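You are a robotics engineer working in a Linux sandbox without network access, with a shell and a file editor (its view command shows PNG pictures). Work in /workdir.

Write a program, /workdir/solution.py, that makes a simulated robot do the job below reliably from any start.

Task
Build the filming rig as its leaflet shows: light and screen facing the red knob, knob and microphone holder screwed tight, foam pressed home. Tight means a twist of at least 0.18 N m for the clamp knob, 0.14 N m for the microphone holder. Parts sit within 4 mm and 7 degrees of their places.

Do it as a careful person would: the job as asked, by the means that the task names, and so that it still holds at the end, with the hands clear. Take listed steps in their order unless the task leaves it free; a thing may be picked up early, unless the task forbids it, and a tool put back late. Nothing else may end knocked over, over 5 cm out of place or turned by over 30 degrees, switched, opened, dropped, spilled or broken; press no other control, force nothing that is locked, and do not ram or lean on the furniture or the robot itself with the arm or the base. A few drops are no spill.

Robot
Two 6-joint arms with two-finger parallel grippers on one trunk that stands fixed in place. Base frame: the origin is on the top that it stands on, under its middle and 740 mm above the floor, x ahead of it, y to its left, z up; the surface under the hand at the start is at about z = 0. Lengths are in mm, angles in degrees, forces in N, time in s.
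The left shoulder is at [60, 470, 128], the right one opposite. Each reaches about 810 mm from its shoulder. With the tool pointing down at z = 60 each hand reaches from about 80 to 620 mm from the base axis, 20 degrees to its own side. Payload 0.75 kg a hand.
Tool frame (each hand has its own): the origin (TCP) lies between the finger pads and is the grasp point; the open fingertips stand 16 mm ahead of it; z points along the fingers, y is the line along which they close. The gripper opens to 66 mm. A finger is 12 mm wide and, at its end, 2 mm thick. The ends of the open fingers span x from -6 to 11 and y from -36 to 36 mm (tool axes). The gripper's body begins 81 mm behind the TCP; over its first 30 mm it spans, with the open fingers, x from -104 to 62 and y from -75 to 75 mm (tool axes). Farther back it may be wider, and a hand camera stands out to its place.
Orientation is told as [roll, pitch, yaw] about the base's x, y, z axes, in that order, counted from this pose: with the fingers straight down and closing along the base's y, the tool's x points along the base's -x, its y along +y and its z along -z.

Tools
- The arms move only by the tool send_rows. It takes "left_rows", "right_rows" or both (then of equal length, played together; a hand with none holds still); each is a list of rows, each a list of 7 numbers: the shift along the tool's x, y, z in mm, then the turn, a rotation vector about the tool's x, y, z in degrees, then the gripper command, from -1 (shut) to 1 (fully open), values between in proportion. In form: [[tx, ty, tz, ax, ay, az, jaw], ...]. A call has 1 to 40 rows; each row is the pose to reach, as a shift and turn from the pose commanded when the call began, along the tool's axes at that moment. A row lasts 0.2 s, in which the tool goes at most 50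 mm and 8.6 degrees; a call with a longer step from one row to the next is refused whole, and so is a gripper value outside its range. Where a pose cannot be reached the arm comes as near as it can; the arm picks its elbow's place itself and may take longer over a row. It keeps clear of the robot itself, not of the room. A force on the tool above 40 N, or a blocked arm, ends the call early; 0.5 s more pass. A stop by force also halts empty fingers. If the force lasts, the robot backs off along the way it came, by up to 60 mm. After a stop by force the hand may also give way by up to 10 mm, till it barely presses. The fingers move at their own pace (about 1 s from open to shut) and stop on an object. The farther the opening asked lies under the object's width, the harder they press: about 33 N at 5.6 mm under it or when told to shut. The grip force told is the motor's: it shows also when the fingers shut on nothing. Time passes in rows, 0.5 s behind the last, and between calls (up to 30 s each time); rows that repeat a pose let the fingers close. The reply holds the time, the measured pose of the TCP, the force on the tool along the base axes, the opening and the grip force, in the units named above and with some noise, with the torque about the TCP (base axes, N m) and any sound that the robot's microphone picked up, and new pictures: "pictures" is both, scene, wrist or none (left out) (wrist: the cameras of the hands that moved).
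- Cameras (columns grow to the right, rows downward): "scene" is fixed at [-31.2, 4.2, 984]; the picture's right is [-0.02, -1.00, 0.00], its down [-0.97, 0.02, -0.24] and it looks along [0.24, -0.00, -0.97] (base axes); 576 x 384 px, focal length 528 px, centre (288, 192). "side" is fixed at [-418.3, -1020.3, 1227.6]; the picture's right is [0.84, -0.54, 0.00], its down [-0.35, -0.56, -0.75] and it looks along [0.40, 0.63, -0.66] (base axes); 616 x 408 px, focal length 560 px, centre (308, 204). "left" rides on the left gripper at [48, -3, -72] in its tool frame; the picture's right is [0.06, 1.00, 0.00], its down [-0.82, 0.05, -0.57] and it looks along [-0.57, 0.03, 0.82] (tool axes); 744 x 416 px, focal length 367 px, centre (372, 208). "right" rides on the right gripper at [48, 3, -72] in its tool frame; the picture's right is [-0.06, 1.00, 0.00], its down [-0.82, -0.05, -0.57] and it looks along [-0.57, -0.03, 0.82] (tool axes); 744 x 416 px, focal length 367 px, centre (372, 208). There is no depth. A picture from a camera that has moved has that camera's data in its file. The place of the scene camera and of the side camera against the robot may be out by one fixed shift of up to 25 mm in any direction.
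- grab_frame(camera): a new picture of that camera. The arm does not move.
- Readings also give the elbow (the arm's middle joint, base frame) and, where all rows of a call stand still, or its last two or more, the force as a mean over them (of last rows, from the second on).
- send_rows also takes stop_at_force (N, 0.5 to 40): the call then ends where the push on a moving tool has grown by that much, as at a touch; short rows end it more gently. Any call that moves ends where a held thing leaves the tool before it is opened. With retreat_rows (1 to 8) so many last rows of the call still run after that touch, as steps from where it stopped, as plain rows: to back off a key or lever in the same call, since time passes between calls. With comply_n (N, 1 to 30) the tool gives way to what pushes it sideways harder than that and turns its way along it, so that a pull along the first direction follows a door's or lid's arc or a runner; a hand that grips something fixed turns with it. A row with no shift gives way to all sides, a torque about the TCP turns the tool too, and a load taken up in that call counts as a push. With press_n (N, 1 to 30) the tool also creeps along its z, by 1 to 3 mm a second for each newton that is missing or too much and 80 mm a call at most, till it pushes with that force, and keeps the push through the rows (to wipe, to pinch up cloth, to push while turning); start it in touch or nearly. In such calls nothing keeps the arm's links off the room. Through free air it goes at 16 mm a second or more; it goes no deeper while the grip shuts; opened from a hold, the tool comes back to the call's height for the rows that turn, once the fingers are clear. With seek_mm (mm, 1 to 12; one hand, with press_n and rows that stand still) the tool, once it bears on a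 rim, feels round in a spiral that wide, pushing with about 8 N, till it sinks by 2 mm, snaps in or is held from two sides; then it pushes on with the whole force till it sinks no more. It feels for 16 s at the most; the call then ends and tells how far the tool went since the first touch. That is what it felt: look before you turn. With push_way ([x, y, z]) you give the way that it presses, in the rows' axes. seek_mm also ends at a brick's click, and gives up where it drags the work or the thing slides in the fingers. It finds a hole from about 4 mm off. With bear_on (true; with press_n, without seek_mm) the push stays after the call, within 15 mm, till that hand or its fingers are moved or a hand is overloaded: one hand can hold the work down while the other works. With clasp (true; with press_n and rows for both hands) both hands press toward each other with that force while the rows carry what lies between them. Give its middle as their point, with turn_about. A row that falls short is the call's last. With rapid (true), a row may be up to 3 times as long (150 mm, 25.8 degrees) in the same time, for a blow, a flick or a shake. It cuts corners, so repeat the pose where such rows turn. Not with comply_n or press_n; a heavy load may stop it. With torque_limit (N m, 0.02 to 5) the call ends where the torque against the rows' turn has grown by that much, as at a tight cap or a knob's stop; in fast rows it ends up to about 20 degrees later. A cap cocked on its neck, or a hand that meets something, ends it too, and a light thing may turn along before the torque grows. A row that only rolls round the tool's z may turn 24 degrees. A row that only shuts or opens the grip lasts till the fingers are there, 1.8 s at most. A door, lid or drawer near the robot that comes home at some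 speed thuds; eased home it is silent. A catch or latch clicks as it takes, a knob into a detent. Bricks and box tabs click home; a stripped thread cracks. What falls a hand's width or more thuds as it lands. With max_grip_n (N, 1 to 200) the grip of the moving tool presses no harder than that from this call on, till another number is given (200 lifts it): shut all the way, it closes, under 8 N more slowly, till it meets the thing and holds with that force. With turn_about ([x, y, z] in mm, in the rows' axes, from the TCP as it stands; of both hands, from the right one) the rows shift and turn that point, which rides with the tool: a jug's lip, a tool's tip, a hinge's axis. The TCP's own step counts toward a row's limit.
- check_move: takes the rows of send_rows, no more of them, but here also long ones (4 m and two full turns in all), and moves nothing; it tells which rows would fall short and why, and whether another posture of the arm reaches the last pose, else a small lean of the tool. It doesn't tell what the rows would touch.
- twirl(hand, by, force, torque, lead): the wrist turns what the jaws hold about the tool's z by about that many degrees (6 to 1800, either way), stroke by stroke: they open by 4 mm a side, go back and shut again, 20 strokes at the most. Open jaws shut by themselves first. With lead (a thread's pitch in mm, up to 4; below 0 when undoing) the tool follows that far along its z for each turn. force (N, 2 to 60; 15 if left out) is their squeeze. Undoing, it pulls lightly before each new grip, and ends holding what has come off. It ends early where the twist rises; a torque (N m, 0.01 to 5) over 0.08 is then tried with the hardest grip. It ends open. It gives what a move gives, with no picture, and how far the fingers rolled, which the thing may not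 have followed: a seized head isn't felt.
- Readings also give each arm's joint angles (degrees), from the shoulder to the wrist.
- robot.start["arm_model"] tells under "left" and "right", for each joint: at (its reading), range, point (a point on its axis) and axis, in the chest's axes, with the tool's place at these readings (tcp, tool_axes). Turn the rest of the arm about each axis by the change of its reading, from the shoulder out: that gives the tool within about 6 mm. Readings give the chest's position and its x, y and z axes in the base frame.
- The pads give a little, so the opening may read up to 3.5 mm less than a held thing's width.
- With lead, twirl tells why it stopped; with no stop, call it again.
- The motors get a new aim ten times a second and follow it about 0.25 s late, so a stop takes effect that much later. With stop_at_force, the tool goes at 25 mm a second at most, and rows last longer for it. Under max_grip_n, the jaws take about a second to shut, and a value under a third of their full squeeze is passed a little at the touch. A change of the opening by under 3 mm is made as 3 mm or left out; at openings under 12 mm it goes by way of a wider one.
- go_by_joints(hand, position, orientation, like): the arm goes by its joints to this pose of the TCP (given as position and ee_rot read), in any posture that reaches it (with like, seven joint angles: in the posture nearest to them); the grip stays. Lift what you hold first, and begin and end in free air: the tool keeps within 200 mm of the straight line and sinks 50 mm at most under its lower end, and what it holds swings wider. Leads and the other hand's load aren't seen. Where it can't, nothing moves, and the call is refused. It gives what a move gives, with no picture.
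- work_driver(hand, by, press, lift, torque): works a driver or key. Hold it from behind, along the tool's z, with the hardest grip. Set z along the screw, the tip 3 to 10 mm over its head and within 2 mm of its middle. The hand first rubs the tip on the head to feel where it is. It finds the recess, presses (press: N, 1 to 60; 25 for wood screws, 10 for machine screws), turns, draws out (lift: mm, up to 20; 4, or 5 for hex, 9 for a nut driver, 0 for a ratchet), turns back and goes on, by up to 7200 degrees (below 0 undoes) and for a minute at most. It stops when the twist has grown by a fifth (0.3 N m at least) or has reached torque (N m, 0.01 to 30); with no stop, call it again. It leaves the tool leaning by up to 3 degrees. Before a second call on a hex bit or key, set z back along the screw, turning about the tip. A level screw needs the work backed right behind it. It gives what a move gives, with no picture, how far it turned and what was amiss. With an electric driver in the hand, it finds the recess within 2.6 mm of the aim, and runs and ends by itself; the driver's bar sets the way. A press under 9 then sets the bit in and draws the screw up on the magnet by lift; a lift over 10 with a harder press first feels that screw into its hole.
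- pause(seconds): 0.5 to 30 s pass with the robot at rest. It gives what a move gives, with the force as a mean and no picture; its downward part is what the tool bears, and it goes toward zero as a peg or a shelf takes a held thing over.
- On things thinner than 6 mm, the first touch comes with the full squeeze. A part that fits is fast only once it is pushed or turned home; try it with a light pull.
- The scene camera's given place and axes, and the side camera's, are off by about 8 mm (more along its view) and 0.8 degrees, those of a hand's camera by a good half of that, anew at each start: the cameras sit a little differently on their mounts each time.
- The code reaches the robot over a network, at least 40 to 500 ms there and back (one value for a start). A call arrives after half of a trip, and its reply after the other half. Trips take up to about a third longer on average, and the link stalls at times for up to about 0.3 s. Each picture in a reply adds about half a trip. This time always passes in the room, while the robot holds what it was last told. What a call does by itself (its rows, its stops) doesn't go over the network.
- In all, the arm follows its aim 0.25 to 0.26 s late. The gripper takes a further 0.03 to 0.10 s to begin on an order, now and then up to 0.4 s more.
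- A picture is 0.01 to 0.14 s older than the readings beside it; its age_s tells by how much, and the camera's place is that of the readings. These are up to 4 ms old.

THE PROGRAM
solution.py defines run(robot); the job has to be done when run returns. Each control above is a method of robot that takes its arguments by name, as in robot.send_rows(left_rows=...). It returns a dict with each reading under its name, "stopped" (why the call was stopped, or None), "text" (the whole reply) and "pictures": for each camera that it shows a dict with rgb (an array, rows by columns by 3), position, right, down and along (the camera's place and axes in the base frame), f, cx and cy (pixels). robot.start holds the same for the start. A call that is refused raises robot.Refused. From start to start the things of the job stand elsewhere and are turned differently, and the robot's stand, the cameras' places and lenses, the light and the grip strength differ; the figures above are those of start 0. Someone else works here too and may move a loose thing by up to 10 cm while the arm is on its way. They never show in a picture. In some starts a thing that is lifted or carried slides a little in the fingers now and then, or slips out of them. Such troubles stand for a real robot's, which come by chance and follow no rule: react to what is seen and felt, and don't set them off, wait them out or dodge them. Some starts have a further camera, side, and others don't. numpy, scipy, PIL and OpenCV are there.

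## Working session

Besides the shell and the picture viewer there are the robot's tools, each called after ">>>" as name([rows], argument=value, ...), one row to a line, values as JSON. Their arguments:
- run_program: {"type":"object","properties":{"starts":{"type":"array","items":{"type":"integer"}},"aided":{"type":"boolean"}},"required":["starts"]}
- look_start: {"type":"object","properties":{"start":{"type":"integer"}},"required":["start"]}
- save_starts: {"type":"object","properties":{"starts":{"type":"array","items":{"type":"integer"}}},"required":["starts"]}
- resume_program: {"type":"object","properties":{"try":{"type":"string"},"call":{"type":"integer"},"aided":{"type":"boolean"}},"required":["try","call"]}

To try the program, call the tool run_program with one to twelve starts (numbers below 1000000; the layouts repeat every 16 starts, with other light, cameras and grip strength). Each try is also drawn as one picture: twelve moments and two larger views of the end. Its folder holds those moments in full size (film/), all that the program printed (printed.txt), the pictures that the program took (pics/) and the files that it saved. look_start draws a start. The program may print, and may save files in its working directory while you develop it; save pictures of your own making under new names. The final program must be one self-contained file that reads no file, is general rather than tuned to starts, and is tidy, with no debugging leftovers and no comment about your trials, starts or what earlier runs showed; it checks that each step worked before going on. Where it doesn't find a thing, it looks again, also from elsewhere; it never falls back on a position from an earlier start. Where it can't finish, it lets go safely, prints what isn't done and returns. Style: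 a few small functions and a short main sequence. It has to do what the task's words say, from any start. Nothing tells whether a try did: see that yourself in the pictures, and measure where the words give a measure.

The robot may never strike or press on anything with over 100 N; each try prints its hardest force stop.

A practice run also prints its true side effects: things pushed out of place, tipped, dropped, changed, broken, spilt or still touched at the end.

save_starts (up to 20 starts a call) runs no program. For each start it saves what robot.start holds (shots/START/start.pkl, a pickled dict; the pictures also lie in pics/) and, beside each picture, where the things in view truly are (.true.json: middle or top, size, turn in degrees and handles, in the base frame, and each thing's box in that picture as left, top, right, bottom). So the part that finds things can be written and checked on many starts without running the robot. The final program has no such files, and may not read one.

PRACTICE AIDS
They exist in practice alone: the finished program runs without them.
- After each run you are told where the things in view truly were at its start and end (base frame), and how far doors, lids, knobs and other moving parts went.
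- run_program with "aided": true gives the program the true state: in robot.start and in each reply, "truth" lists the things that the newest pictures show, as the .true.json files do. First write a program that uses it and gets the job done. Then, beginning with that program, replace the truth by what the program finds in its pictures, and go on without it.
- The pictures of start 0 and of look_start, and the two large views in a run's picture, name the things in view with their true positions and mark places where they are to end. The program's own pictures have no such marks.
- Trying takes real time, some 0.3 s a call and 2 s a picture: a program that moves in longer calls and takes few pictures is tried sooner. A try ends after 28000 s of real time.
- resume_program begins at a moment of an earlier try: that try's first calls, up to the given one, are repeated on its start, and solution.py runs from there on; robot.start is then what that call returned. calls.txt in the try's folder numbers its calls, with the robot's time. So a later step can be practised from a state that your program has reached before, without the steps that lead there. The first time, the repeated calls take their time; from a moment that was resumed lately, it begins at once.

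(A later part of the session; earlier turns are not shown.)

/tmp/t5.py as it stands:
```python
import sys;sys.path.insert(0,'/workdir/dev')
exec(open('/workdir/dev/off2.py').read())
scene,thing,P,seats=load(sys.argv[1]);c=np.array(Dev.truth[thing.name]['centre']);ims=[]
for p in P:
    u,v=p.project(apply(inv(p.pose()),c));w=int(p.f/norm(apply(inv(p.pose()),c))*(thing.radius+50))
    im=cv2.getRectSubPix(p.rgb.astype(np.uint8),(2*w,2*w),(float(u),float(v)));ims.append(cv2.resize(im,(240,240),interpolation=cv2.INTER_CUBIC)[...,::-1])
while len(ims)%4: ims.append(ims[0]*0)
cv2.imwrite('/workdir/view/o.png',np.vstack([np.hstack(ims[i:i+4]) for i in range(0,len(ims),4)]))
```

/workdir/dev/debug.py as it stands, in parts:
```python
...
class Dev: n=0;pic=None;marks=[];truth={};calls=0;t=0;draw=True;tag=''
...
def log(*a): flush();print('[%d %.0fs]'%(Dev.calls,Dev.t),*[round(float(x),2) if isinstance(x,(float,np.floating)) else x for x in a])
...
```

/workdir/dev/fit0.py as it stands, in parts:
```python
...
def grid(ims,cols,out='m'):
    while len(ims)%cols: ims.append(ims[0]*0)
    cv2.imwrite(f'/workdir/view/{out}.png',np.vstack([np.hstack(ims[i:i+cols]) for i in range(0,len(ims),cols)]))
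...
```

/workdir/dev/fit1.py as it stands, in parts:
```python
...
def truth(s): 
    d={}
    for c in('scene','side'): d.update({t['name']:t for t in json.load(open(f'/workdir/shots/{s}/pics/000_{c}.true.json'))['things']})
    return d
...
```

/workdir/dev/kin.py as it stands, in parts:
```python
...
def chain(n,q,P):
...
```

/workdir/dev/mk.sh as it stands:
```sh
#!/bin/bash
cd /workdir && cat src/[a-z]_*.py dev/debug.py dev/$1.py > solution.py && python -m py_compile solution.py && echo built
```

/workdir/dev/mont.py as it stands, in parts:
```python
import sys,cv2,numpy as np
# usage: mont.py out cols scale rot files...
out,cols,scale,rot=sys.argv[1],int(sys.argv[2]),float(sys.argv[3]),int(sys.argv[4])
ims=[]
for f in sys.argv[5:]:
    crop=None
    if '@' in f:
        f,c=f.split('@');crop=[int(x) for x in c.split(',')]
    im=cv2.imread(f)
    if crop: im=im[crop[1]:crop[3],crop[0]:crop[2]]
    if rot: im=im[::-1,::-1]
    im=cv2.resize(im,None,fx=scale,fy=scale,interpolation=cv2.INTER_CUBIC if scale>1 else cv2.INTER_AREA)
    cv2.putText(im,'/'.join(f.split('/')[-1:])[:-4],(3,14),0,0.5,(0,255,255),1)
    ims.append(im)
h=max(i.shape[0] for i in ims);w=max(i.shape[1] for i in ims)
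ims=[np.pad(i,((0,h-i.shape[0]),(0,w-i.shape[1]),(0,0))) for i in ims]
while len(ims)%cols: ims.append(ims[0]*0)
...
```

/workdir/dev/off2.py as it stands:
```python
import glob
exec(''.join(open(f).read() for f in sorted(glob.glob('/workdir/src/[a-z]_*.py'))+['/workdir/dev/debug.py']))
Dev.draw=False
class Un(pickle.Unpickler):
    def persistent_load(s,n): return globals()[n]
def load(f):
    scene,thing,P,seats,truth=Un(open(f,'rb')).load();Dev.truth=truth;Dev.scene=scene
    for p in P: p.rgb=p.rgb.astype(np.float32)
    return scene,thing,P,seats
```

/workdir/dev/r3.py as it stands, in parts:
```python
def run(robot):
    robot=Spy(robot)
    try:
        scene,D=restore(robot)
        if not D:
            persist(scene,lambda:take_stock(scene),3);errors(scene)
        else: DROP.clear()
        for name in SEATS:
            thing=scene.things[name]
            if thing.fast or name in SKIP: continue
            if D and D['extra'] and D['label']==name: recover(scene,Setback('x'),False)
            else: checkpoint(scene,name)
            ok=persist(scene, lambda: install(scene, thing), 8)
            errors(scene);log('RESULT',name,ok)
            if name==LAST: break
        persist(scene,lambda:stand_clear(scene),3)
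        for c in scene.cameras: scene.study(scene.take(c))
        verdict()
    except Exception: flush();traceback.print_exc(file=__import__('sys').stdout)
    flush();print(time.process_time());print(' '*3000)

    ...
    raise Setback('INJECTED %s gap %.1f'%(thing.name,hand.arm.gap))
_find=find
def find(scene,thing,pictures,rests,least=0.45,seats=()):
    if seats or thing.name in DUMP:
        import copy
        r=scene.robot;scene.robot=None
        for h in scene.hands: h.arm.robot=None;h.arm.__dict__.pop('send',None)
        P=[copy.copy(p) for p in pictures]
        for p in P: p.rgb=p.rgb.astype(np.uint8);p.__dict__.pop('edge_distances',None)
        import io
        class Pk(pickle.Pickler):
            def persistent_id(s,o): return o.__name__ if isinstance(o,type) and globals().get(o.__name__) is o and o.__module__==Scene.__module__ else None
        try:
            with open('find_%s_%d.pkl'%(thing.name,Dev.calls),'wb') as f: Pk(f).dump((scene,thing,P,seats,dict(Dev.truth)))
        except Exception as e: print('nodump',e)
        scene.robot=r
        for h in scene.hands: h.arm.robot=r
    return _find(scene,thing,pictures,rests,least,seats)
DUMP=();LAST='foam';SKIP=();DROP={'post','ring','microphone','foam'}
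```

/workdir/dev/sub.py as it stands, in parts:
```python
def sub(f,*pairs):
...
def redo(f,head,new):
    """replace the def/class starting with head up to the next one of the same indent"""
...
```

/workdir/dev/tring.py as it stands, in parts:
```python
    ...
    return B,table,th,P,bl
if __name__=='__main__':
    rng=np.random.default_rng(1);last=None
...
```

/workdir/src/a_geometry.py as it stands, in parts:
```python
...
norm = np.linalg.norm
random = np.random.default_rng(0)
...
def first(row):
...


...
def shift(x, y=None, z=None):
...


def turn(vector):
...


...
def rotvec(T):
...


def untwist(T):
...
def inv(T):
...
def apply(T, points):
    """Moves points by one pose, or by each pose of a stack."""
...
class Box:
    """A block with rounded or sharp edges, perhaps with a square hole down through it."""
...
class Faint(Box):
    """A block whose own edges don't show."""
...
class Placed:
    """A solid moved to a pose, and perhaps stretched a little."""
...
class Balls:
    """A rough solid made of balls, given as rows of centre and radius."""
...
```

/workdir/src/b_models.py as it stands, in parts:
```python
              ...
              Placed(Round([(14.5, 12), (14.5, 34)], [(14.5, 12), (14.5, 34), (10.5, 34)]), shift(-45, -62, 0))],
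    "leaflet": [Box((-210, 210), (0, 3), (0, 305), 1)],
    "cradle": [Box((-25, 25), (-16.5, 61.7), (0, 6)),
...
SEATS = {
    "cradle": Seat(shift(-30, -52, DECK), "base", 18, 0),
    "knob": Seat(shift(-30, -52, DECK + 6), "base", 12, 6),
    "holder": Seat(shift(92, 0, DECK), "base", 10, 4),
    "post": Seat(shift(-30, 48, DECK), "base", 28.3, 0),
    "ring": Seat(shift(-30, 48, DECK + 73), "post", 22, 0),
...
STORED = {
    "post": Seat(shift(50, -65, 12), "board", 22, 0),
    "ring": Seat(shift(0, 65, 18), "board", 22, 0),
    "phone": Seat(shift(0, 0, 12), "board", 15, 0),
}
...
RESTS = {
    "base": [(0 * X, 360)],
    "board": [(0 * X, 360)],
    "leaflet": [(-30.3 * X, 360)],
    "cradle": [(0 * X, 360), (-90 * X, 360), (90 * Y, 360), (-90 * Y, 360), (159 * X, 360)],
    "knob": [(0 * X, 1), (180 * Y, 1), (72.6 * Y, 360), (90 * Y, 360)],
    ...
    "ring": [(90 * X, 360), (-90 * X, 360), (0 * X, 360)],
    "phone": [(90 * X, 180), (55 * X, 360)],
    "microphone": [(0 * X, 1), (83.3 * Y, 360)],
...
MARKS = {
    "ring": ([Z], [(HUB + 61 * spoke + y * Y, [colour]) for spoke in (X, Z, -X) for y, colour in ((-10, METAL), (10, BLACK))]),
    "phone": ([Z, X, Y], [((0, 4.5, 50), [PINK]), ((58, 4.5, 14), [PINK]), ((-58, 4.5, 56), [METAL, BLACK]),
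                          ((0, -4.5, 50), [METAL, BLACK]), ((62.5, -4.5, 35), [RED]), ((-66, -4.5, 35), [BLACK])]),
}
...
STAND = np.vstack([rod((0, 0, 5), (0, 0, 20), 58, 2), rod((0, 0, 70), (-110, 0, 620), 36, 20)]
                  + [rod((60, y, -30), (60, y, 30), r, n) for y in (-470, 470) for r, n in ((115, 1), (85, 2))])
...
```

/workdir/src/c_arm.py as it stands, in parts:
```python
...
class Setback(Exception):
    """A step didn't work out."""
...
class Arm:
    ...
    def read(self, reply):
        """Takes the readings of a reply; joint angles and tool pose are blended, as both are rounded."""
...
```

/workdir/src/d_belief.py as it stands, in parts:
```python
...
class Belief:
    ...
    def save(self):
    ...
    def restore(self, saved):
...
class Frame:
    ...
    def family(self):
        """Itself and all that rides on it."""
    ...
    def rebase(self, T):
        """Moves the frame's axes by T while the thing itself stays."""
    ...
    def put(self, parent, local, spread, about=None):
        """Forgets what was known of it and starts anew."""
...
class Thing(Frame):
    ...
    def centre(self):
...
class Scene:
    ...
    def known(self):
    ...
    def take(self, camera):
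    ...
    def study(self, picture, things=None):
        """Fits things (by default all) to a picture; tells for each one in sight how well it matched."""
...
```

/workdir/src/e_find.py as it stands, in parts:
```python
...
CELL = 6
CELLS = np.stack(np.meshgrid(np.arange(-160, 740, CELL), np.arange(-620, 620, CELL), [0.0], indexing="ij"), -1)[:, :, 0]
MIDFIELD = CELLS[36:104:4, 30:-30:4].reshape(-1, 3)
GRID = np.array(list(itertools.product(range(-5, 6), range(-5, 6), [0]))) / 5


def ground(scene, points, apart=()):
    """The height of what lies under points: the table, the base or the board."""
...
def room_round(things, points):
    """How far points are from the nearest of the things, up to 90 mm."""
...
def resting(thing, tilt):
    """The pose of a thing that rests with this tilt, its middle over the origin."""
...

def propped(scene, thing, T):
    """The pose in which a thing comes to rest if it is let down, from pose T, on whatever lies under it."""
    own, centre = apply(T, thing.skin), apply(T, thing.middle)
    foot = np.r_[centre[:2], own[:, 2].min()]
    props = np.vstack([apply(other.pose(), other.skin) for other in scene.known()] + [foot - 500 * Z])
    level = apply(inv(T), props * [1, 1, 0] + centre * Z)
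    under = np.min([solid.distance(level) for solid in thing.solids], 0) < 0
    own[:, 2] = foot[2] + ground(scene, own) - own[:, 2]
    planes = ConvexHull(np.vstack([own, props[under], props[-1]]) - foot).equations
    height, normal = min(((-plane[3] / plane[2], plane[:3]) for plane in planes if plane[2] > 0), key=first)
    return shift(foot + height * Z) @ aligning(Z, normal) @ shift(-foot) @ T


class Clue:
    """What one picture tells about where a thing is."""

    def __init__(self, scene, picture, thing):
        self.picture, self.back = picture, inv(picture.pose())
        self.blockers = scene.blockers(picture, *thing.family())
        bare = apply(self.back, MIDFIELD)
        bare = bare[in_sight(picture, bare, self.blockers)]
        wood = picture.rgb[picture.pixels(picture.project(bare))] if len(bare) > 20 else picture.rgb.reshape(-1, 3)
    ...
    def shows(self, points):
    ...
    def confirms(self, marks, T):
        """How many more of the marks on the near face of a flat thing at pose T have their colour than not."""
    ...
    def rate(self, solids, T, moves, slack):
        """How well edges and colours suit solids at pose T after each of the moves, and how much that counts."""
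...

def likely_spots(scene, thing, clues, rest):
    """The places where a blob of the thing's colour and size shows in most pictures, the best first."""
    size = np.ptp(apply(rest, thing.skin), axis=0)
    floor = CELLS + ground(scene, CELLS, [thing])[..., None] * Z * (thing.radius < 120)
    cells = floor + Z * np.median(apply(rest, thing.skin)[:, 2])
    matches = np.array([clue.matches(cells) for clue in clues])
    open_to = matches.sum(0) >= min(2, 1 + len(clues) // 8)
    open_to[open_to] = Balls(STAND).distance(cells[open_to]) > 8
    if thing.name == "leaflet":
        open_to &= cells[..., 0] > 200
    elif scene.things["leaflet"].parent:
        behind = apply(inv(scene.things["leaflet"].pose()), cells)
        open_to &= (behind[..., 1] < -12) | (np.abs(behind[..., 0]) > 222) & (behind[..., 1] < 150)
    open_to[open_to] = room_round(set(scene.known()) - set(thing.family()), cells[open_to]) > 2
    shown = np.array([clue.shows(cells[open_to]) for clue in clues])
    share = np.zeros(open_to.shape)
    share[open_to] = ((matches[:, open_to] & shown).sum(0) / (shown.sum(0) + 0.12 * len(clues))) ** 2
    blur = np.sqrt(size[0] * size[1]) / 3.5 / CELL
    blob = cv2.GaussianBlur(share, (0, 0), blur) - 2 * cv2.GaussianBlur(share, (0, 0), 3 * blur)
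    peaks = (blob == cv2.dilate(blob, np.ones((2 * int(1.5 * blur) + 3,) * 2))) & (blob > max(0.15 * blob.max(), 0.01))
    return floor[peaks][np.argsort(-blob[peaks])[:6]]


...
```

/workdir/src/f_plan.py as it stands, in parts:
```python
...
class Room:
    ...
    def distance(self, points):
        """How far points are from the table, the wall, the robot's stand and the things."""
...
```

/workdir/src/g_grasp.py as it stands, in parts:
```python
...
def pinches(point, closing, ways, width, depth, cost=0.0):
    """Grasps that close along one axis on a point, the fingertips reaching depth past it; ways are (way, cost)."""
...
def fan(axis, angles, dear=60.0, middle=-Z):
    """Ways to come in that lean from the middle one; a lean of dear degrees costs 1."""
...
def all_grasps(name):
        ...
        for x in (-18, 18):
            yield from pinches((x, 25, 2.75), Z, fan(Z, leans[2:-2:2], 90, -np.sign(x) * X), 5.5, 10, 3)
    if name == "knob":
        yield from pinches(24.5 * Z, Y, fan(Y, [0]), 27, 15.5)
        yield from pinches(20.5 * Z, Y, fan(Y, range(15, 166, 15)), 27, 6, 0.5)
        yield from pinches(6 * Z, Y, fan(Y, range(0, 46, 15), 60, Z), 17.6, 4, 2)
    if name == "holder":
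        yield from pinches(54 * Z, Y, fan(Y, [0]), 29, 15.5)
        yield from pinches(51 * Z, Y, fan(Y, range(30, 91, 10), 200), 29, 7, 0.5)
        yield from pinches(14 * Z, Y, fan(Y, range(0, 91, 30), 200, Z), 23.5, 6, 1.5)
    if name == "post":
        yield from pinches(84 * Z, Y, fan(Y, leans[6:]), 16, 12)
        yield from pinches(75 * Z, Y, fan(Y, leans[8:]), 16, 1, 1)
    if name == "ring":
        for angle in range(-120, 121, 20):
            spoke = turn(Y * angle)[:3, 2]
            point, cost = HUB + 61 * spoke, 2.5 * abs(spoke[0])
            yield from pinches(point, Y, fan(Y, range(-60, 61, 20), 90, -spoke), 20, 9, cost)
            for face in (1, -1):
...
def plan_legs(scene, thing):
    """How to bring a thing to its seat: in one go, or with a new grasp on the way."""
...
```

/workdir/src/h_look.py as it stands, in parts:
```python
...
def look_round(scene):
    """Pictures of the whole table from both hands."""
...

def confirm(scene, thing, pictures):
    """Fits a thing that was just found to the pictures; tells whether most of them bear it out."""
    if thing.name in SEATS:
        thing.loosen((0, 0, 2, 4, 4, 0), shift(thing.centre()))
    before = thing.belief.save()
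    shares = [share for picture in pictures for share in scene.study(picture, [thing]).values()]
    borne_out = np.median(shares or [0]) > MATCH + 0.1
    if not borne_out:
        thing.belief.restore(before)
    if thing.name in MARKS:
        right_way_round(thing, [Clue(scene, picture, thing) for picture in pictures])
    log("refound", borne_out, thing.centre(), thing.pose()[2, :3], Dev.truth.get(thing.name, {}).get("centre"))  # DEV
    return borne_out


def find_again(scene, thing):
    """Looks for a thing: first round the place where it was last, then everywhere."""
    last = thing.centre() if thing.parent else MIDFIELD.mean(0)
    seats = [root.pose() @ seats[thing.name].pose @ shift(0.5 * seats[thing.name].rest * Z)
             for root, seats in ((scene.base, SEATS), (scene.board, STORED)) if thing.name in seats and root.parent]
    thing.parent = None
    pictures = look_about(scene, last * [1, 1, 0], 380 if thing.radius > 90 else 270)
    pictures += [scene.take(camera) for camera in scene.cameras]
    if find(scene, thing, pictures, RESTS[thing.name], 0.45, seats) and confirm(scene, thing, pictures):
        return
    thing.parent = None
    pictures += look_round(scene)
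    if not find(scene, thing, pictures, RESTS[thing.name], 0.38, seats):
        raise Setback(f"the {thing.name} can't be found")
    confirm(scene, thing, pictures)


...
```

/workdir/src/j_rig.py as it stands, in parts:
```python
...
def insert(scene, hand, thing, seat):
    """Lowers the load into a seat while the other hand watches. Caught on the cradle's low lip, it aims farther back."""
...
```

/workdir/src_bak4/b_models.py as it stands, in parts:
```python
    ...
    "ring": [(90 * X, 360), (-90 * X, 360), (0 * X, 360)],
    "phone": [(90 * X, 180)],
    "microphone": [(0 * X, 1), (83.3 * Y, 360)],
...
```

View /workdir/view/o.png

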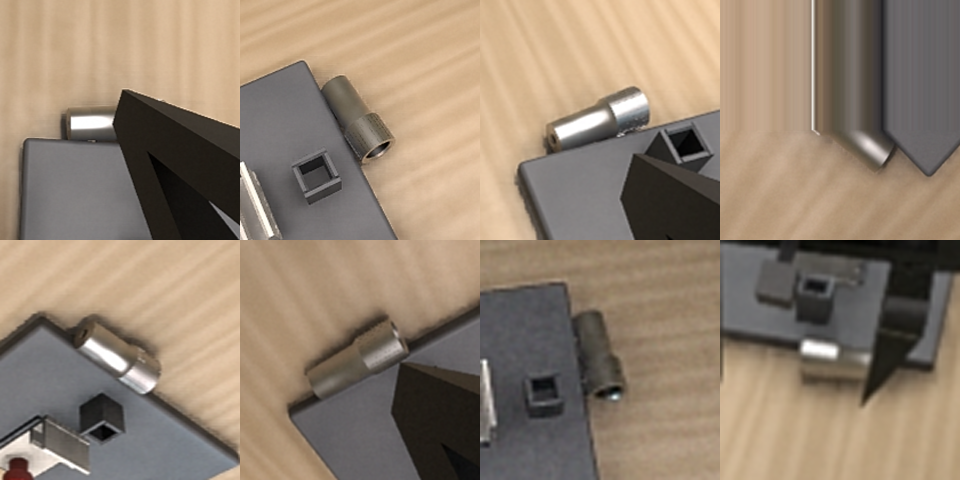

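```bash
cd /workdir && grep -H "find leaflet" runs/04[347]_*/printed.txt | cut -c1-140; grep "spot leaflet" runs/047_start135/printed.txt; cat dev/tleaf.py; ls runs/047_start135/pics | head -24 | tr '\n' ' '
```

```text
runs/043_start101/printed.txt:[44 129s] find leaflet 0.6 [527.15 -68.43   1.01] [-23.75  23.75 -87.71]
runs/043_start121/printed.txt:[44 128s] find leaflet 0.68 [ 511.62 -242.28    1.01] [-24.28  22.8  -84.21]
runs/043_start124/printed.txt:[44 114s] find leaflet 0.53 [ -96.94 -212.34    1.01] [-23.75 -23.75  87.71]
runs/043_start27/printed.txt:[44 112s] find leaflet 0.76 [ 494.36 -280.97    1.01] [-23.19  24.69 -91.2 ]
runs/044_start101/printed.txt:[44 130s] find leaflet 0.79 [ 525.47 -178.15    1.01] [-23.6   24.   -88.64]
runs/044_start121/printed.txt:[44 128s] find leaflet 0.66 [ 513.31 -241.43    1.01] [-24.28  22.8  -84.21]
runs/044_start124/printed.txt:[44 114s] find leaflet 0.78 [ 465.17 -138.32    1.01] [-24.25  22.86 -84.45]
runs/044_start27/printed.txt:[44 112s] find leaflet 0.7 [ 488.47 -282.65    1.01] [-23.19  24.69 -91.2 ]
runs/047_start130/printed.txt:[44 116s] find leaflet 0.78 [ 524.8  -154.21    1.01] [-24.11  23.12 -85.38]
runs/047_start135/printed.txt:[44 116s] find leaflet 0.76 [ 510.44 -123.3     1.01] [-23.53  24.13 -89.1 ]
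runs/047_start138/printed.txt:[44 139s] find leaflet 0.77 [ 536.86 -191.43    1.01] [-23.96  23.37 -86.31]
runs/047_start141/printed.txt:[44 121s] find leaflet 0.7 [ 360.   -198.47    1.01] [-22.7   25.48 -94.1 ]
[44 116s]     spot leaflet False [ 588.63 -125.26  131.88] [-23.53  24.13 -89.1 ] 0.76
exec(open('/workdir/dev/off2.py').read())
for f in sorted(glob.glob('/workdir/runs/043*/find_leaflet*')):
    scene,thing,P,seats=load(f);print(f[14:26],Dev.truth['leaflet']['centre'],Dev.truth['leaflet']['yaw'])
    clues=[Clue(scene,p,thing) for p in P];rest=resting(thing,RESTS['leaflet'][0][0])
    print(likely_spots(scene,thing,clues,rest)[:,:2].tolist())
    t=time.time();r,T=search(scene,thing,clues,RESTS['leaflet'],());print(r,time.time()-t)
000_left.json 000_left.png 000_right.json 000_right.png 000_scene.json 000_scene.png 000_side.json 000_side.png 005_left.json 005_left.png 007_left.json 007_left.png 012_right.json 012_right.png 014_right.json 014_right.png 015_scene.json 015_scene.png 016_side.json 016_side.png 018_left.json 018_left.png 021_left.json 021_left.png 
```

```bash
cd /workdir && cp -r src src_bak5 && python - <<'E'
import sys;sys.path.insert(0,'dev')
from sub import *
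sub('b','"leaflet": [Box((-210, 210), (0, 3), (0, 305), 1)],','"leaflet": [Box((-210, 210), (0, 3), (0, 305), 1), Faint((-205, 205), (4, 150), (2, 295))],',
 '"phone": [(90 * X, 180), (55 * X, 360)],','"phone": [(90 * X, 180)],')
s=open('src/e_find.py').read()
head=s[:s.index('def likely_spots(')]
a=head.index('def propped(');b=head.index('class Clue:')
head=head[:a]+head[b:]
head=head.replace('''GRID = np.array(list(itertools.product(range(-5, 6), range(-5, 6), [0]))) / 5
''','''GRID = np.array(list(itertools.product(range(-5, 6), range(-5, 6), [0]))) / 5
CUBE = np.array([move for move in itertools.product(range(-3, 4), repeat=3) if norm(move) < 3.5]) / 3
''')
open('src/e_find.py','w').write(head+'''class Search:
    """A search of some pictures for a thing, near a point or anywhere. It yields poses with their ratings."""

    def __init__(self, scene, thing, pictures, near=None):
        self.scene, self.thing, self.others = scene, thing, set(scene.known()) - set(thing.family())
        self.solids = [Placed(solid, inv(thing.pose()) @ kin.pose()) for kin in thing.family() for solid in kin.solids]
        self.clues = [Clue(scene, picture, thing) for picture in pictures]
        self.area = CELLS[..., 0] > (200 if thing.name == "leaflet" else -80)
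        if near is not None:
            self.area &= norm((CELLS - near)[..., :2], axis=2) < 150

    def spots(self, rest, count=6):
        """Where a blob of the thing's colour and size shows in most pictures: its strength and place, the best first."""
        skin = apply(rest, self.thing.skin)
        floor = CELLS + ground(self.scene, CELLS, [self.thing])[..., None] * Z * (self.thing.radius < 120)
        cells = floor + Z * np.median(skin[:, 2])
        matches = np.array([clue.matches(cells) for clue in self.clues])
        open_to = self.area & (matches.sum(0) >= min(2, 1 + len(self.clues) // 8))
        open_to[open_to] = (Balls(STAND).distance(cells[open_to]) > 8) & (room_round(self.others, cells[open_to]) > 2)
        shown = np.array([clue.shows(cells[open_to]) for clue in self.clues])
        share = np.zeros(open_to.shape)
        share[open_to] = ((matches[:, open_to] & shown).sum(0) / (shown.sum(0) + 0.12 * len(self.clues))) ** 2
        blur = np.sqrt(np.ptp(skin[:, 0]) * np.ptp(skin[:, 1])) / 3.5 / CELL
        blob = cv2.GaussianBlur(share, (0, 0), blur) - 2 * cv2.GaussianBlur(share, (0, 0), 3 * blur)
        peaks = blob == cv2.dilate(blob, np.ones((2 * int(1.5 * blur) + 3,) * 2))
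        peaks &= blob > max(0.15 * blob.max(), 0.01)
        return sorted(zip(blob[peaks], floor[peaks]), key=first, reverse=True)[:count]

    def focus(self, T):
        """Puts those pictures first that show a pose best."""
        probes = apply(T, self.thing.skin[::4])
        self.clues.sort(key=lambda c: -c.shows(probes).mean() * c.picture.f / norm(apply(c.back, probes.mean(0))))

    def scan(self, T, span, views=None, grid=GRID):
        """Shifts the thing by up to a span from pose T; tells the best rating and the pose that has it."""
        ratings, counts = zip(*[clue.rate(self.solids, T, grid * span, span / 5) for clue in self.clues[:views]])
        rating = np.array(counts) @ ratings / (sum(counts) + 2)
        return rating.max(), shift(grid[rating.argmax()] * span) @ T

    def turned(self, T, vector):
        middle = apply(T, self.thing.middle)
        return shift(middle) @ turn(vector) @ shift(-middle) @ T

    def best(self, tries):
        """The best of some rated poses; it counts for nothing if the thing would stick in another or in the table."""
        rating, pose = max(tries, key=first)
        skin = apply(pose, self.thing.skin)
        log("    spot", self.thing.name, apply(pose, self.thing.middle), rotvec(pose), rating)  # DEV
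        return rating * (min(room_round(self.others, skin).min(), skin[:, 2].min()) > -6), pose

    def seated(self):
        """In or beside its seats on base and board."""
        for root, seats in (self.scene.base, SEATS), (self.scene.board, STORED):
            if root.parent and (seat := seats.get(self.thing.name)):
                pose = root.pose() @ seat.pose @ shift(0.5 * seat.rest * Z)
                for span in 0.4 * self.thing.radius, 0.13 * self.thing.radius, 3:
                    rating, pose = self.scan(pose, span)
                yield rating, pose

    def lying_at(self, T, period):
        span, step = 0.4 * self.thing.radius + 8, 15
        self.focus(T)
        tries = [self.scan(self.turned(T, Z * yaw), span, 3) for yaw in range(0, period, step)]
        for keep in 3, 2, 2:
            span, step = max(span / 3, 3), step / 2.5
            yaws = (-step, 0, step) if period > 1 else [0]
            tries = [max((self.scan(self.turned(T, Z * yaw), span, 5) for yaw in yaws), key=first)
                     for _, T in sorted(tries, key=first)[-keep:]]
            if self.thing.name == "leaflet" and 6 < span < 20:  # Its panels look alike: try all places along its foot.
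                T = max(tries, key=first)[1]
                tries = [self.scan(T @ shift(along_foot * X), span, 8) for along_foot in range(-220, 221, 20)]
        return self.best(tries)

    def lying(self, rests, count=6):
        """At rest on a level surface."""
        for tilt, period in rests:
            rest = resting(self.thing, tilt)
            for _, spot in self.spots(rest, count):
                rating, pose = self.lying_at(shift(spot) @ rest, period)
                yield rating, pose
                if rating > 0.55:
                    break

    def leaning(self):
        """Fallen onto other things, turned any way at all."""
        rests = [shift(height * Z) @ resting(self.thing, RESTS[self.thing.name][0][0]) for height in (10, 30, 50)]
        starts = [(strength, shift(spot) @ rest) for rest in rests for strength, spot in self.spots(rest)]
        for _, start in sorted(starts, key=first, reverse=True)[:5]:
            self.focus(start)
            tries = [(0, start)]
            for keep, count, spread, span in (1, 200, 150, 24), (8, 10, 12, 12), (4, 12, 5, 6), (2, 12, 2, 3):
                tries = [self.scan(self.turned(T, vector), span, 5, CUBE) for _, T in sorted(tries, key=first)[-keep:]
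                         for vector in (0 * X, *random.normal(0, spread, (count, 3)))]
            yield self.best(tries)


def right_way_round(thing, clues):
    """Turns the frame of the ring or the phone the way that the marks on it show."""
    axes, marks = MARKS[thing.name]
    flips = [shift(thing.middle) @ turn(180 * axis) @ shift(-thing.middle) for axis in (0 * X, *axes)]
    log("  marks", [sum(clue.confirms(marks, thing.pose() @ flip) for clue in clues) for flip in flips])  # DEV
    thing.rebase(max(flips, key=lambda flip: sum(clue.confirms(marks, thing.pose() @ flip) for clue in clues)))


''')
E
cat > dev/tnear.py <<'E'
import sys,os;os.environ['OMP_NUM_THREADS']=os.environ['OPENBLAS_NUM_THREADS']='1'
exec(open('/workdir/dev/off2.py').read())
import contextlib,io
from multiprocessing import Pool
CASES='041_101_phone_439 042_112_knob_107 042_119_cradle_65 042_122_cradle_67 044_101_phone_335 044_121_phone_318 044_124_phone_354 044_27_cradle_68 044_27_phone_384 047_130_post_366 047_130_ring_795 047_130_ring_832 047_130_microphone_963 047_130_foam_1043 047_135_holder_228 047_135_post_549 047_135_post_586 047_135_microphone_1273 047_135_foam_1570 047_138_post_372 047_138_ring_452 047_138_microphone_577 047_141_knob_109 047_141_post_417 047_141_ring_638 047_141_foam_981 047_130_post_503 047_130_ring_710 047_135_holder_304 047_135_post_620 047_135_microphone_1340 047_141_post_461 047_141_post_508 047_135_microphone_1510'.split()
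def path(c): r,s,n,k=c.split('_');return '/workdir/runs/%s_start%s/find_%s_%s.pkl'%(r,s,n,k)
def one(c):
    cv2.setNumThreads(1)
    scene,thing,P,seats=load(path(c));t=Dev.truth[thing.name];t0=time.time()
    near=apply(thing.local,thing.middle);out=[]
    with contextlib.redirect_stdout(io.StringIO()) as o:
        thing.parent=None;S=Search(scene,thing,P,near)
        found=[(*f,k) for k,g in zip('SLF',(S.seated(),S.lying(RESTS[thing.name]),S.leaning())) for f in g]
        B=thing.belief.save()
        for r,pose,k in found:
            if r<0.25: continue
            thing.belief.restore(B)
            thing.put(scene.table, pose, (3, 3, 2, 4, 4, 3), shift(apply(pose, thing.middle)))
            sh=[s for p in P for s in scene.study(p,[thing]).values()]
            r2=S.scan(thing.pose(),1)[0]
            out.append((r2*sum(sh)/(len(sh)+.5),'%s r%.0f/%.0f s%.0f n%d e%.0f'%(k,r*100,r2*100,100*np.mean(sh or [0]),len(sh),norm(thing.centre()-t['centre']))))
    return '%s d%.0f t%d %.0fs: '%(c[4:],norm((near-t['centre'])[:2]),t['tilt'],time.time()-t0)+' | '.join(x[1] for x in sorted(out)[::-1][:4])
if __name__=='__main__':
  with Pool(2) as p:
    for o in p.imap(one,[c for c in CASES if any(a in c for a in sys.argv[1:] or [''])]): print(o,flush=True)
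E
timeout 570 python dev/tnear.py post_366 post_586 post_417 phone_318 holder_228 ring_795 2>&1 | tail -20
```

```text
121_phone_318 d11 t52 32s: F r67/82 s99 n5 e4 | F r78/82 s99 n5 e4 | F r61/39 s63 n5 e7 | L r46/43 s55 n5 e23
130_post_366 d23 t0 44s: F r73/69 s80 n8 e153 | F r36/29 s68 n6 e113 | L r30/30 s62 n8 e16 | F r38/36 s51 n8 e142
130_ring_795 d19 t56 47s: F r53/53 s79 n4 e24 | F r55/52 s72 n4 e7
135_holder_228 d107 t85 58s: L r56/53 s88 n8 e5
135_post_586 d43 t50 55s: L r34/18 s59 n7 e110 | F r29/19 s44 n5 e187
141_post_417 d72 t106 61s: F r62/64 s95 n7 e7 | F r61/63 s95 n7 e7 | F r35/31 s50 n6 e197 | L r28/26 s51 n6 e120
```

```bash
cd /workdir && python /tmp/t5.py runs/047_start130/find_post_366.pkl && cp view/o.png view/o1.png && python /tmp/t5.py runs/047_start135/find_post_586.pkl && python dev/mont.py o 1 0.9 0 view/o1.png view/o.png; cat > /tmp/t6.py <<'E'
exec(open('/workdir/dev/tnear.py').read().split("if __name__")[0])
for c in ['047_130_post_366','047_135_post_586']:
    scene,thing,P,seats=load(path(c));t=Dev.truth[thing.name];print(c,t['centre'])
    near=apply(thing.local,thing.middle);thing.parent=None;S=Search(scene,thing,P,near)
    for h in 10,30,50,70: print(h,[(round(a,2),b[:2].astype(int).tolist()) for a,b in S.spots(shift(h*Z)@resting(thing,RESTS['post'][0][0]))])
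E
python /tmp/t6.py | sed 's/np.float64//g'
```

```text
047_130_post_366 [258.0, 95.0, 82.0]
10 [((0.07), [128, 22])]
30 [((0.06), [308, 196]), ((0.04), [134, 16]), ((0.03), [320, 130])]
50 [((0.08), [308, 190]), ((0.06), [374, 148]), ((0.03), [314, 136])]
70 [((0.13), [374, 136]), ((0.06), [302, 190]), ((0.03), [140, -8]), ((0.02), [302, 142])]
047_135_post_586 [390.0, 183.0, 61.0]
10 [((0.22), [338, 22]), ((0.06), [266, 46]), ((0.03), [242, 214]), ((0.03), [386, 202])]
30 [((0.19), [326, 22]), ((0.15), [368, 172]), ((0.06), [404, 208]), ((0.06), [392, 256])]
50 [((0.15), [392, 184]), ((0.14), [320, 22]), ((0.06), [488, 76]), ((0.06), [458, 244]), ((0.05), [386, 262])]
70 [((0.15), [398, 190]), ((0.11), [482, 70]), ((0.1), [308, 22]), ((0.08), [464, 226]), ((0.05), [392, 232]), ((0.02), [236, 190])]
```

View /workdir/view/o.png

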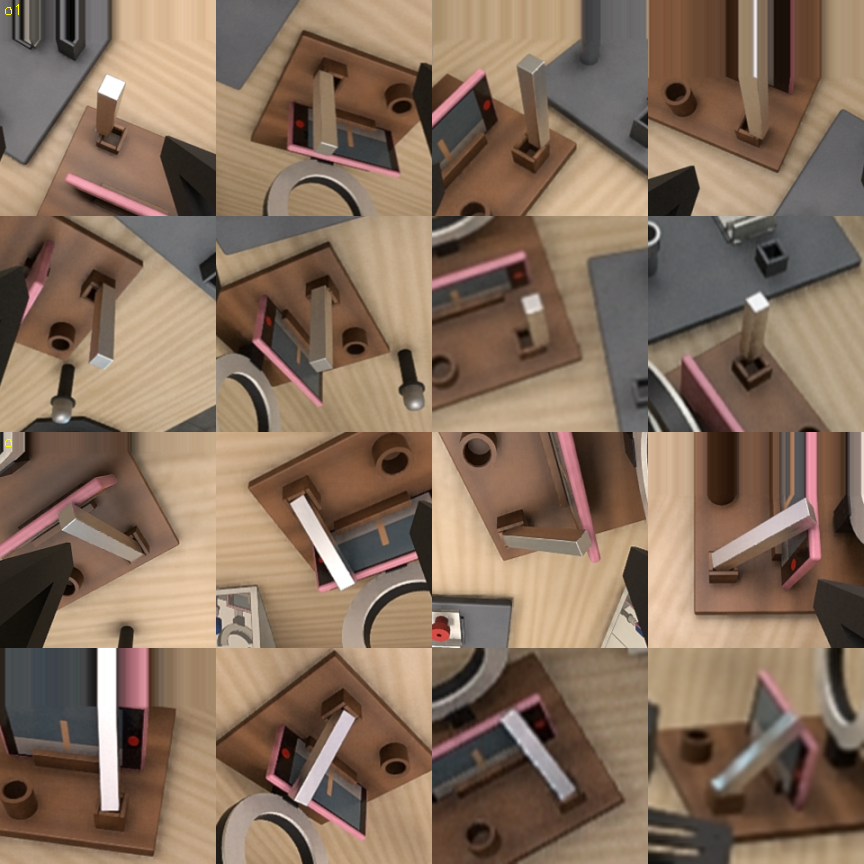

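```bash
cd /workdir && python - <<'E'
import sys;sys.path.insert(0,'dev')
from sub import *
redo('e','def best(','''
    def best(self, tries):
        """The best of some rated poses; it counts for nothing if the thing would stick in another or in the table."""
        rating, pose = max(tries, key=first)
        core = apply(pose, 0.65 * self.thing.skin + 0.35 * self.thing.middle)
        log("    spot", self.thing.name, apply(pose, self.thing.middle), rotvec(pose), rating)  # DEV
        return rating * (np.mean(np.minimum(room_round(self.others, core), core[:, 2]) < -2) < 0.08), pose
''')
redo('e','def seated(','''
    def seated(self):
        """In its seats on base and board, beside them or on their rims."""
        for root, seats in (self.scene.base, SEATS), (self.scene.board, STORED):
            seat = seats.get(self.thing.name)
            for height in (0.5 * seat.rest, seat.entry) if seat and root.parent else ():
                pose = root.pose() @ seat.pose @ shift(height * Z)
                for span in 0.4 * self.thing.radius, 0.13 * self.thing.radius, 3:
                    rating, pose = self.scan(pose, span)
                yield rating + 0.1, pose
''')
E
sed -i 's/out.append((r2\*sum(sh)\/(len(sh)+.5),/out.append((.3*r+sum(sh)\/(len(sh)+.5),/' dev/tnear.py; python dev/tnear.py > /tmp/near.txt 2>&1; cat /tmp/near.txt
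```

```text
Still running in the background as job /tmp/bash_jobs.1000/7ed5bb8fbeff (pid 13114).
```

```bash
cat /tmp/near.txt | sed 's/microphone/mic/'
```

```text
101_phone_439 d53 t90 55s: F r77/72 s97 n8 e3 | F r72/73 s97 n8 e3 | F r56/72 s97 n8 e2 | L r32/37 s61 n8 e18
112_knob_107 d54 t0 58s: F r86/82 s97 n8 e6 | F r86/82 s97 n8 e6 | L r83/82 s97 n8 e6 | F r50/47 s54 n8 e11
119_cradle_65 d94 t0 59s: L r67/66 s93 n5 e4 | F r65/64 s93 n5 e5 | F r65/65 s93 n5 e4 | L r45/44 s67 n5 e15
122_cradle_67 d100 t0 65s: L r68/66 s93 n6 e2 | F r64/66 s93 n6 e2 | F r41/44 s66 n6 e4 | L r37/41 s62 n6 e22
101_phone_335 d21 t0 32s: F r79/75 s99 n7 e4 | S r81/75 s98 n7 e4 | F r60/75 s99 n7 e5 | F r58/56 s76 n7 e10
121_phone_318 d11 t52 34s: F r83/82 s99 n5 e4 | F r80/81 s99 n5 e4 | F r68/66 s87 n5 e7 | S r30/15 s53 n5 e58
124_phone_354 d25 t77 50s: F r76/72 s95 n6 e4 | F r62/64 s96 n6 e6 | F r63/60 s86 n6 e7 | S r37/27 s66 n3 e383
27_cradle_68 d53 t0 61s: F r60/58 s86 n6 e1 | F r58/58 s86 n6 e1 | L r58/58 s83 n6 e1 | L r40/41 s68 n6 e16
27_phone_384 d14 t0 36s: S r79/67 s91 n7 e1 | S r46/63 s94 n6 e2 | F r69/66 s83 n7 e1 | F r66/56 s84 n6 e2
130_post_366 d23 t0 49s: S r64/55 s96 n8 e4 | S r40/34 s69 n8 e14 | L r30/33 s68 n8 e14
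130_ring_795 d19 t56 46s: F r53/62 s92 n4 e6 | F r59/58 s84 n4 e12 | F r57/55 s78 n4 e17 | S r27/12 s54 n2 e430
130_ring_832 d105 t91 43s: L r70/67 s92 n4 e6 | L r70/69 s90 n4 e6 | F r66/65 s82 n4 e7 | F r63/64 s80 n4 e8
130_mic_963 d7 t0 67s: F r71/67 s94 n8 e5 | F r69/66 s94 n8 e4 | L r68/67 s94 n8 e4 | F r29/27 s38 n6 e151
130_foam_1043 d8 t0 31s: F r87/86 s100 n8 e3 | F r87/85 s100 n8 e3 | L r86/85 s100 n8 e3 | L r39/39 s61 n8 e3
135_holder_228 d107 t85 59s: L r56/53 s89 n8 e5 | L r27/29 s69 n6 e233
135_post_549 d4 t0 54s: S r66/53 s97 n8 e3 | S r46/24 s56 n8 e20 | S r28/13 s50 n3 e268 | F r27/24 s45 n7 e141
135_post_586 d43 t50 58s: F r74/73 s97 n8 e2 | F r71/73 s97 n8 e2 | L r32/27 s61 n6 e194 | L r34/18 s56 n6 e105
135_mic_1273 d131 t83 97s: L r69/67 s95 n6 e2
135_foam_1570 d49 t169 32s: F r80/78 s96 n5 e12 | F r79/78 s96 n5 e12 | F r80/77 s95 n5 e12 | L r48/73 s94 n5 e10
138_post_372 d31 t99 61s: F r67/68 s93 n8 e4 | F r67/68 s92 n8 e4 | F r60/68 s91 n8 e4 | S r31/15 s51 n6 e160
138_ring_452 d5 t0 62s: S r78/74 s92 n8 e7 | F r75/73 s91 n8 e4 | L r56/73 s95 n8 e6 | F r46/63 s84 n8 e4
138_mic_577 d24 t0 63s: F r70/71 s95 n7 e7 | F r71/71 s95 n7 e7 | L r70/71 s95 n7 e7 | S r39/26 s64 n2 e439
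141_knob_109 d101 t0 30s: F r73/72 s99 n8 e7 | L r72/71 s99 n8 e7 | F r40/68 s99 n8 e7 | F r57/49 s80 n8 e10
141_post_417 d72 t106 50s: F r64/65 s96 n7 e7 | F r61/64 s95 n7 e7 | F r55/63 s95 n7 e7 | F r39/29 s57 n7 e188
141_ring_638 d15 t0 53s: S r83/74 s93 n8 e6 | L r57/74 s95 n8 e7 | L r53/73 s92 n8 e7 | F r59/59 s79 n8 e16
141_foam_981 d8 t0 28s: F r84/81 s100 n6 e6 | F r83/80 s100 n6 e6 | L r82/80 s100 n6 e6 | F r42/80 s95 n6 e5
130_post_503 d585 t0 32s: S r51/44 s96 n2 e5 | S r42/31 s82 n2 e25 | L r31/32 s60 n4 e673 | S r35/21 s55 n2 e86
130_ring_710 d428 t56 21s: S r25/15 s36 n8 e452 | S r30/11 s33 n7 e610 | S r29/11 s30 n8 e600
135_holder_304 d297 t85 44s: 
135_post_620 d343 t50 3s: L r37/35 s64 n8 e324 | S r45/37 s66 n3 e8 | S r42/24 s60 n3 e19 | S r25/16 s49 n7 e294
135_mic_1340 d503 t83 42s: S r26/15 s41 n2 e170 | S r26/15 s26 n1 e151
141_post_461 d636 t106 33s: F r62/64 s85 n5 e535 | S r30/22 s70 n2 e73 | L r32/33 s59 n4 e482 | F r40/30 s52 n4 e668
141_post_508 d251 t106 36s: F r50/50 s80 n4 e182 | F r49/43 s79 n4 e181 | F r41/35 s75 n4 e175 | S r37/24 s83 n1 e73
135_mic_1510 d346 t83 49s: L r32/26 s58 n6 e346 | F r31/28 s55 n3 e241 | F r32/23 s55 n3 e193 | F r31/26 s51 n3 e242
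```

```bash
cd /workdir && python - <<'E'
import sys;sys.path.insert(0,'dev')
from sub import *
redo('h','def find(','''
def suppose(scene, thing, pose, tilt=0):
    """Takes a thing to lie at about a pose."""
    thing.put(scene.table, pose, (3, 3, 0.2 + tilt / 2, tilt, tilt, 3), shift(apply(pose, thing.middle)))


def find(scene, thing, pictures, rests, least=0.45):
    """Searches the pictures for a thing and, if it shows well enough, takes it to be there."""
    thing.parent = None
    rating, pose = max(Search(scene, thing, pictures).lying(rests), key=first, default=(0, None))
    log("find", thing.name, rating, pose if pose is None else untwist(pose))  # DEV
    if rating > least:
        suppose(scene, thing, pose)
    return rating > least
''')
redo('h','def confirm(','''
def find_near(scene, thing, point, least):
    """Looks closely round a point and fits the thing there in each likely pose; keeps the best if it scores enough."""
    thing.parent = None
    pictures = look_about(scene, point * [1, 1, 0], 380 if thing.radius > 90 else 270)
    pictures += [scene.take(camera) for camera in scene.cameras]
    search, before = Search(scene, thing, pictures, point), thing.belief.save()
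    trials = [(least, before)]
    for poses in itertools.chain(search.seated(), search.lying(RESTS[thing.name])), search.leaning():
        for rating, pose in [found for found in poses if found[0] > 0.25]:
            suppose(scene, thing, pose, 4 * (thing.name in SEATS))
            shares = [share for picture in pictures for share in scene.study(picture, [thing]).values()]
            trials.append((0.3 * rating + sum(shares) / (len(shares) + 0.5), thing.belief.save()))
            thing.belief.restore(before)
        if max(trials, key=first)[0] > 0.97 or thing.name not in SEATS:
            break
    thing.belief.restore(max(trials, key=first)[1])
    if thing.parent and thing.name in MARKS:
        right_way_round(thing, search.clues)
    Dev.pics = {}  # DEV
    log("refound", thing.name, np.sort([t[0] for t in trials[1:]])[::-1][:3], thing.centre(), thing.pose()[2, :3], Dev.truth.get(thing.name, {}).get("centre"))  # DEV
    return thing.parent is not None
''')
redo('h','def find_again(','''
def find_again(scene, thing):
    """Looks for a thing and for what it stood on: first round the place where it was last, then everywhere."""
    if thing.parent in (scene.base, scene.board):
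        find_again(scene, thing.parent)
    if thing.parent and find_near(scene, thing, thing.centre(), 0.85):
        return
    search = Search(scene, thing, look_round(scene) + [scene.take(camera) for camera in scene.cameras])
    likely = sorted([*search.seated(), *search.lying(RESTS[thing.name], 15)], key=first, reverse=True)[:3]
    if not any(find_near(scene, thing, apply(pose, thing.middle), 0.78) for rating, pose in likely if rating > 0.3):
        raise Setback(f"the {thing.name} can't be found")
''')
sub('g','''29, 7, 0.5)
''','''29, 7, 0.5)
        yield from pinches(51 * Z, Y, fan(Y, (70, 90), 200), 28, 2, 8)
''')
# dev: dump inside Search
s=open('dev/r3.py').read()
s=s.replace('''_find=find
def find(scene,thing,pictures,rests,least=0.45,seats=()):
    if seats or thing.name in DUMP:''','''_init=Search.__init__
def init2(self,scene,thing,pictures,near=None):
    seats=near
    if near is not None or Dev.calls>50:''').replace('''    return _find(scene,thing,pictures,rests,least,seats)''','''    return _init(self,scene,thing,pictures,near)
Search.__init__=init2''').replace("            if name==LAST: break","            if name==LAST or not ok: break")
open('dev/r3.py','w').write(s)
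E
cat > /tmp/t7.py <<'E'
exec(open('/workdir/dev/tnear.py').read().split("if __name__")[0])
for c in sys.argv[1:]:
    scene,thing,P,seats=load(path(c));t=Dev.truth[thing.name];print(c,t['centre'])
    near=apply(thing.local,thing.middle)
    look_about=lambda *a:list(P);scene.cameras=[]
    with contextlib.redirect_stdout(io.StringIO()) as o: ok=find_near(scene,thing,near,0.85)
    print(ok,o.getvalue().split('\n')[-2])
    try:
        for l in plan_legs(scene,thing): print('  ',l.hand.name,untwist(l.grasp.pose),l.end[:3,3])
    except Setback as e: print(e)
E
python /tmp/t7.py 047_135_holder_228 047_130_post_366 047_135_post_586 047_141_post_417
```

```text
047_135_holder_228 [290.0, -128.0, 14.0]
True [0 0s] refound holder [1.02 0.72] [ 294.52 -127.02   12.98] [-0.98  0.    0.17] [290.0, -128.0, 14.0]
[0 0s] plan holder 4 26 [12.  14.3 14.9 14.3 20.8] 12.03
   right [  11.66    0.     58.44  147.45    0.   -103.24] [145.64 -22.77  15.3 ]
047_130_post_366 [258.0, 95.0, 82.0]
True [0 0s] refound post [1.1  0.81 0.61] [261.68  96.96  80.8 ] [-0.  0.  1.] [258.0, 95.0, 82.0]
[0 0s] plan post 40 39 [1.1] 1.08
   left [  3.    0.   87.5   0.  180.    0. ] [186.8    7.96  15.3 ]
047_135_post_586 [390.0, 183.0, 61.0]
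True [0 0s] refound post [1.13 1.12 0.66] [392.25 183.5   60.97] [0.76 0.08 0.65] [390.0, 183.0, 61.0]
[0 0s] plan post 9 36 [5.] 4.99
   left [ 11.06   0.    84.85 155.88   0.   -90.  ] [262.61 -80.91  15.3 ]
047_141_post_417 [118.0, 221.0, 33.0]
True [0 0s] refound post [1.07 1.06 0.94] [123.58 217.48  33.15] [-0.09  0.96 -0.28] [118.0, 221.0, 33.0]
[0 0s] plan post 10 35 [4.9] 4.89
   right [  8.13   0.    87.37 166.3    0.   -68.88] [189.33 -96.28  15.3 ]
```

```bash
cd /workdir && sed -i "s/^DUMP=.*/DUMP=();LAST='post';SKIP=();DROP=set()/" dev/r3.py && dev/mk.sh r3
```

```text
built
```

>>> resume_program(try="047_start135", call=198, aided=true)

```text
start 135: the program ran to its end; ended at 921 s after 180 calls; force stops 0; side effects: none; picture: runs/048_start135/film.png
truly, at the start (base frame, mm): filming rig base middle [234.0, -30.0, 22.0], turned 176.0 degrees; square post middle [364.0, 168.0, 60.0], turned -69.0 degrees; ring light middle [468.0, 260.0, 104.0], turned -69.0 degrees; phone cradle middle [305.0, -421.0, 17.0], turned 46.0 degrees; phone middle [407.0, 237.0, 47.0], turned -69.0 degrees; microphone middle [229.0, 204.0, 45.0], turned 3.0 degrees; clamp knob middle [109.0, -256.0, 13.0], turned 178.0 degrees; microphone holder middle [385.0, -171.0, 14.0], turned -50.0 degrees; foam cover middle [415.0, -312.0, 21.0], turned -145.0 degrees; leaflet middle [601.0, -125.0, 133.0], turned -92.0 degrees; parts board middle [407.0, 237.0, 20.0], turned -69.0 degrees
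truly, at the end (base frame, mm): filming rig base middle [234.0, -31.0, 22.0], turned 176.0 degrees; square post middle [261.0, -80.0, 64.0], turned 176.0 degrees; ring light middle [468.0, 260.0, 104.0], turned -70.0 degrees; phone cradle middle [265.0, -4.0, 33.0], turned 177.0 degrees; phone middle [407.0, 237.0, 47.0], turned -70.0 degrees; microphone middle [229.0, 204.0, 45.0], turned 3.0 degrees; clamp knob middle [267.0, 19.0, 35.0], turned -59.0 degrees; microphone holder middle [142.0, -25.0, 48.0], turned -110.0 degrees; foam cover middle [415.0, -312.0, 21.0], turned -145.0 degrees; label feeder middle [260.0, 808.0, 38.0], turned -90.0 degrees; parts board middle [407.0, 237.0, 20.0], turned -70.0 degrees
```

>>> resume_program(try="047_start130", call=343, aided=true)

```text
start 130: the program ran to its end; ended at 961 s after 69 calls; force stops 0; side effects: none; picture: runs/049_start130/film.png
truly, at the start (base frame, mm): filming rig base middle [212.0, -42.0, 22.0], turned -2.0 degrees; square post middle [261.0, 107.0, 60.0], turned -83.0 degrees; ring light middle [384.0, 172.0, 104.0], turned -83.0 degrees; phone cradle middle [439.0, -15.0, 17.0], turned -10.0 degrees; phone middle [320.0, 164.0, 47.0], turned -83.0 degrees; microphone middle [198.0, 269.0, 45.0], turned 75.0 degrees; clamp knob middle [402.0, -123.0, 13.0], turned 176.0 degrees; microphone holder middle [423.0, -282.0, 14.0], turned 118.0 degrees; foam cover middle [246.0, -198.0, 21.0], turned 3.0 degrees; parts board middle [320.0, 164.0, 20.0], turned -83.0 degrees; leaflet middle [618.0, -152.0, 133.0], turned -88.0 degrees
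truly, at the end (base frame, mm): filming rig base middle [212.0, -43.0, 22.0], turned -2.0 degrees; square post middle [184.0, 7.0, 64.0], turned -92.0 degrees; ring light middle [384.0, 172.0, 104.0], turned -83.0 degrees; phone cradle middle [182.0, -71.0, 33.0], turned -2.0 degrees; phone middle [320.0, 164.0, 47.0], turned -83.0 degrees; microphone middle [198.0, 269.0, 45.0], turned 75.0 degrees; clamp knob middle [180.0, -94.0, 35.0], turned 1.0 degrees; microphone holder middle [304.0, -46.0, 48.0], turned -59.0 degrees; foam cover middle [246.0, -198.0, 21.0], turned 3.0 degrees; parts board middle [320.0, 164.0, 20.0], turned -83.0 degrees
```

>>> resume_program(try="047_start141", call=395, aided=true)

```text
start 141: the program ran to its end; ended at 1160 s after 68 calls; force stops 0; side effects: none; picture: runs/050_start141/film.png
truly, at the start (base frame, mm): filming rig base middle [233.0, -62.0, 22.0], turned 91.0 degrees; square post middle [97.0, 180.0, 60.0], turned -94.0 degrees; ring light middle [231.0, 221.0, 104.0], turned -94.0 degrees; phone cradle middle [180.0, -275.0, 17.0], turned -19.0 degrees; phone middle [166.0, 225.0, 47.0], turned -94.0 degrees; microphone middle [58.0, 117.0, 45.0], turned -148.0 degrees; clamp knob middle [261.0, -232.0, 13.0], turned 56.0 degrees; microphone holder middle [39.0, -215.0, 14.0], turned 70.0 degrees; foam cover middle [100.0, -320.0, 21.0], turned 176.0 degrees; leaflet middle [451.0, -204.0, 133.0], turned -96.0 degrees; parts board middle [166.0, 225.0, 20.0], turned -94.0 degrees
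truly, at the end (base frame, mm): filming rig base middle [232.0, -61.0, 22.0], turned 92.0 degrees; square post middle [185.0, -93.0, 64.0], turned -179.0 degrees; ring light middle [230.0, 220.0, 104.0], turned -94.0 degrees; phone cradle middle [261.0, -89.0, 33.0], turned 92.0 degrees; phone middle [165.0, 224.0, 47.0], turned -94.0 degrees; microphone middle [58.0, 117.0, 45.0], turned -148.0 degrees; clamp knob middle [285.0, -89.0, 35.0], turned 124.0 degrees; microphone holder middle [229.0, 31.0, 48.0], turned 165.0 degrees; foam cover middle [100.0, -320.0, 21.0], turned 176.0 degrees; leaflet middle [451.0, -204.0, 133.0], turned -96.0 degrees; parts board middle [165.0, 224.0, 20.0], turned -94.0 degrees; label feeder middle [160.0, 808.0, 38.0], turned -90.0 degrees
```

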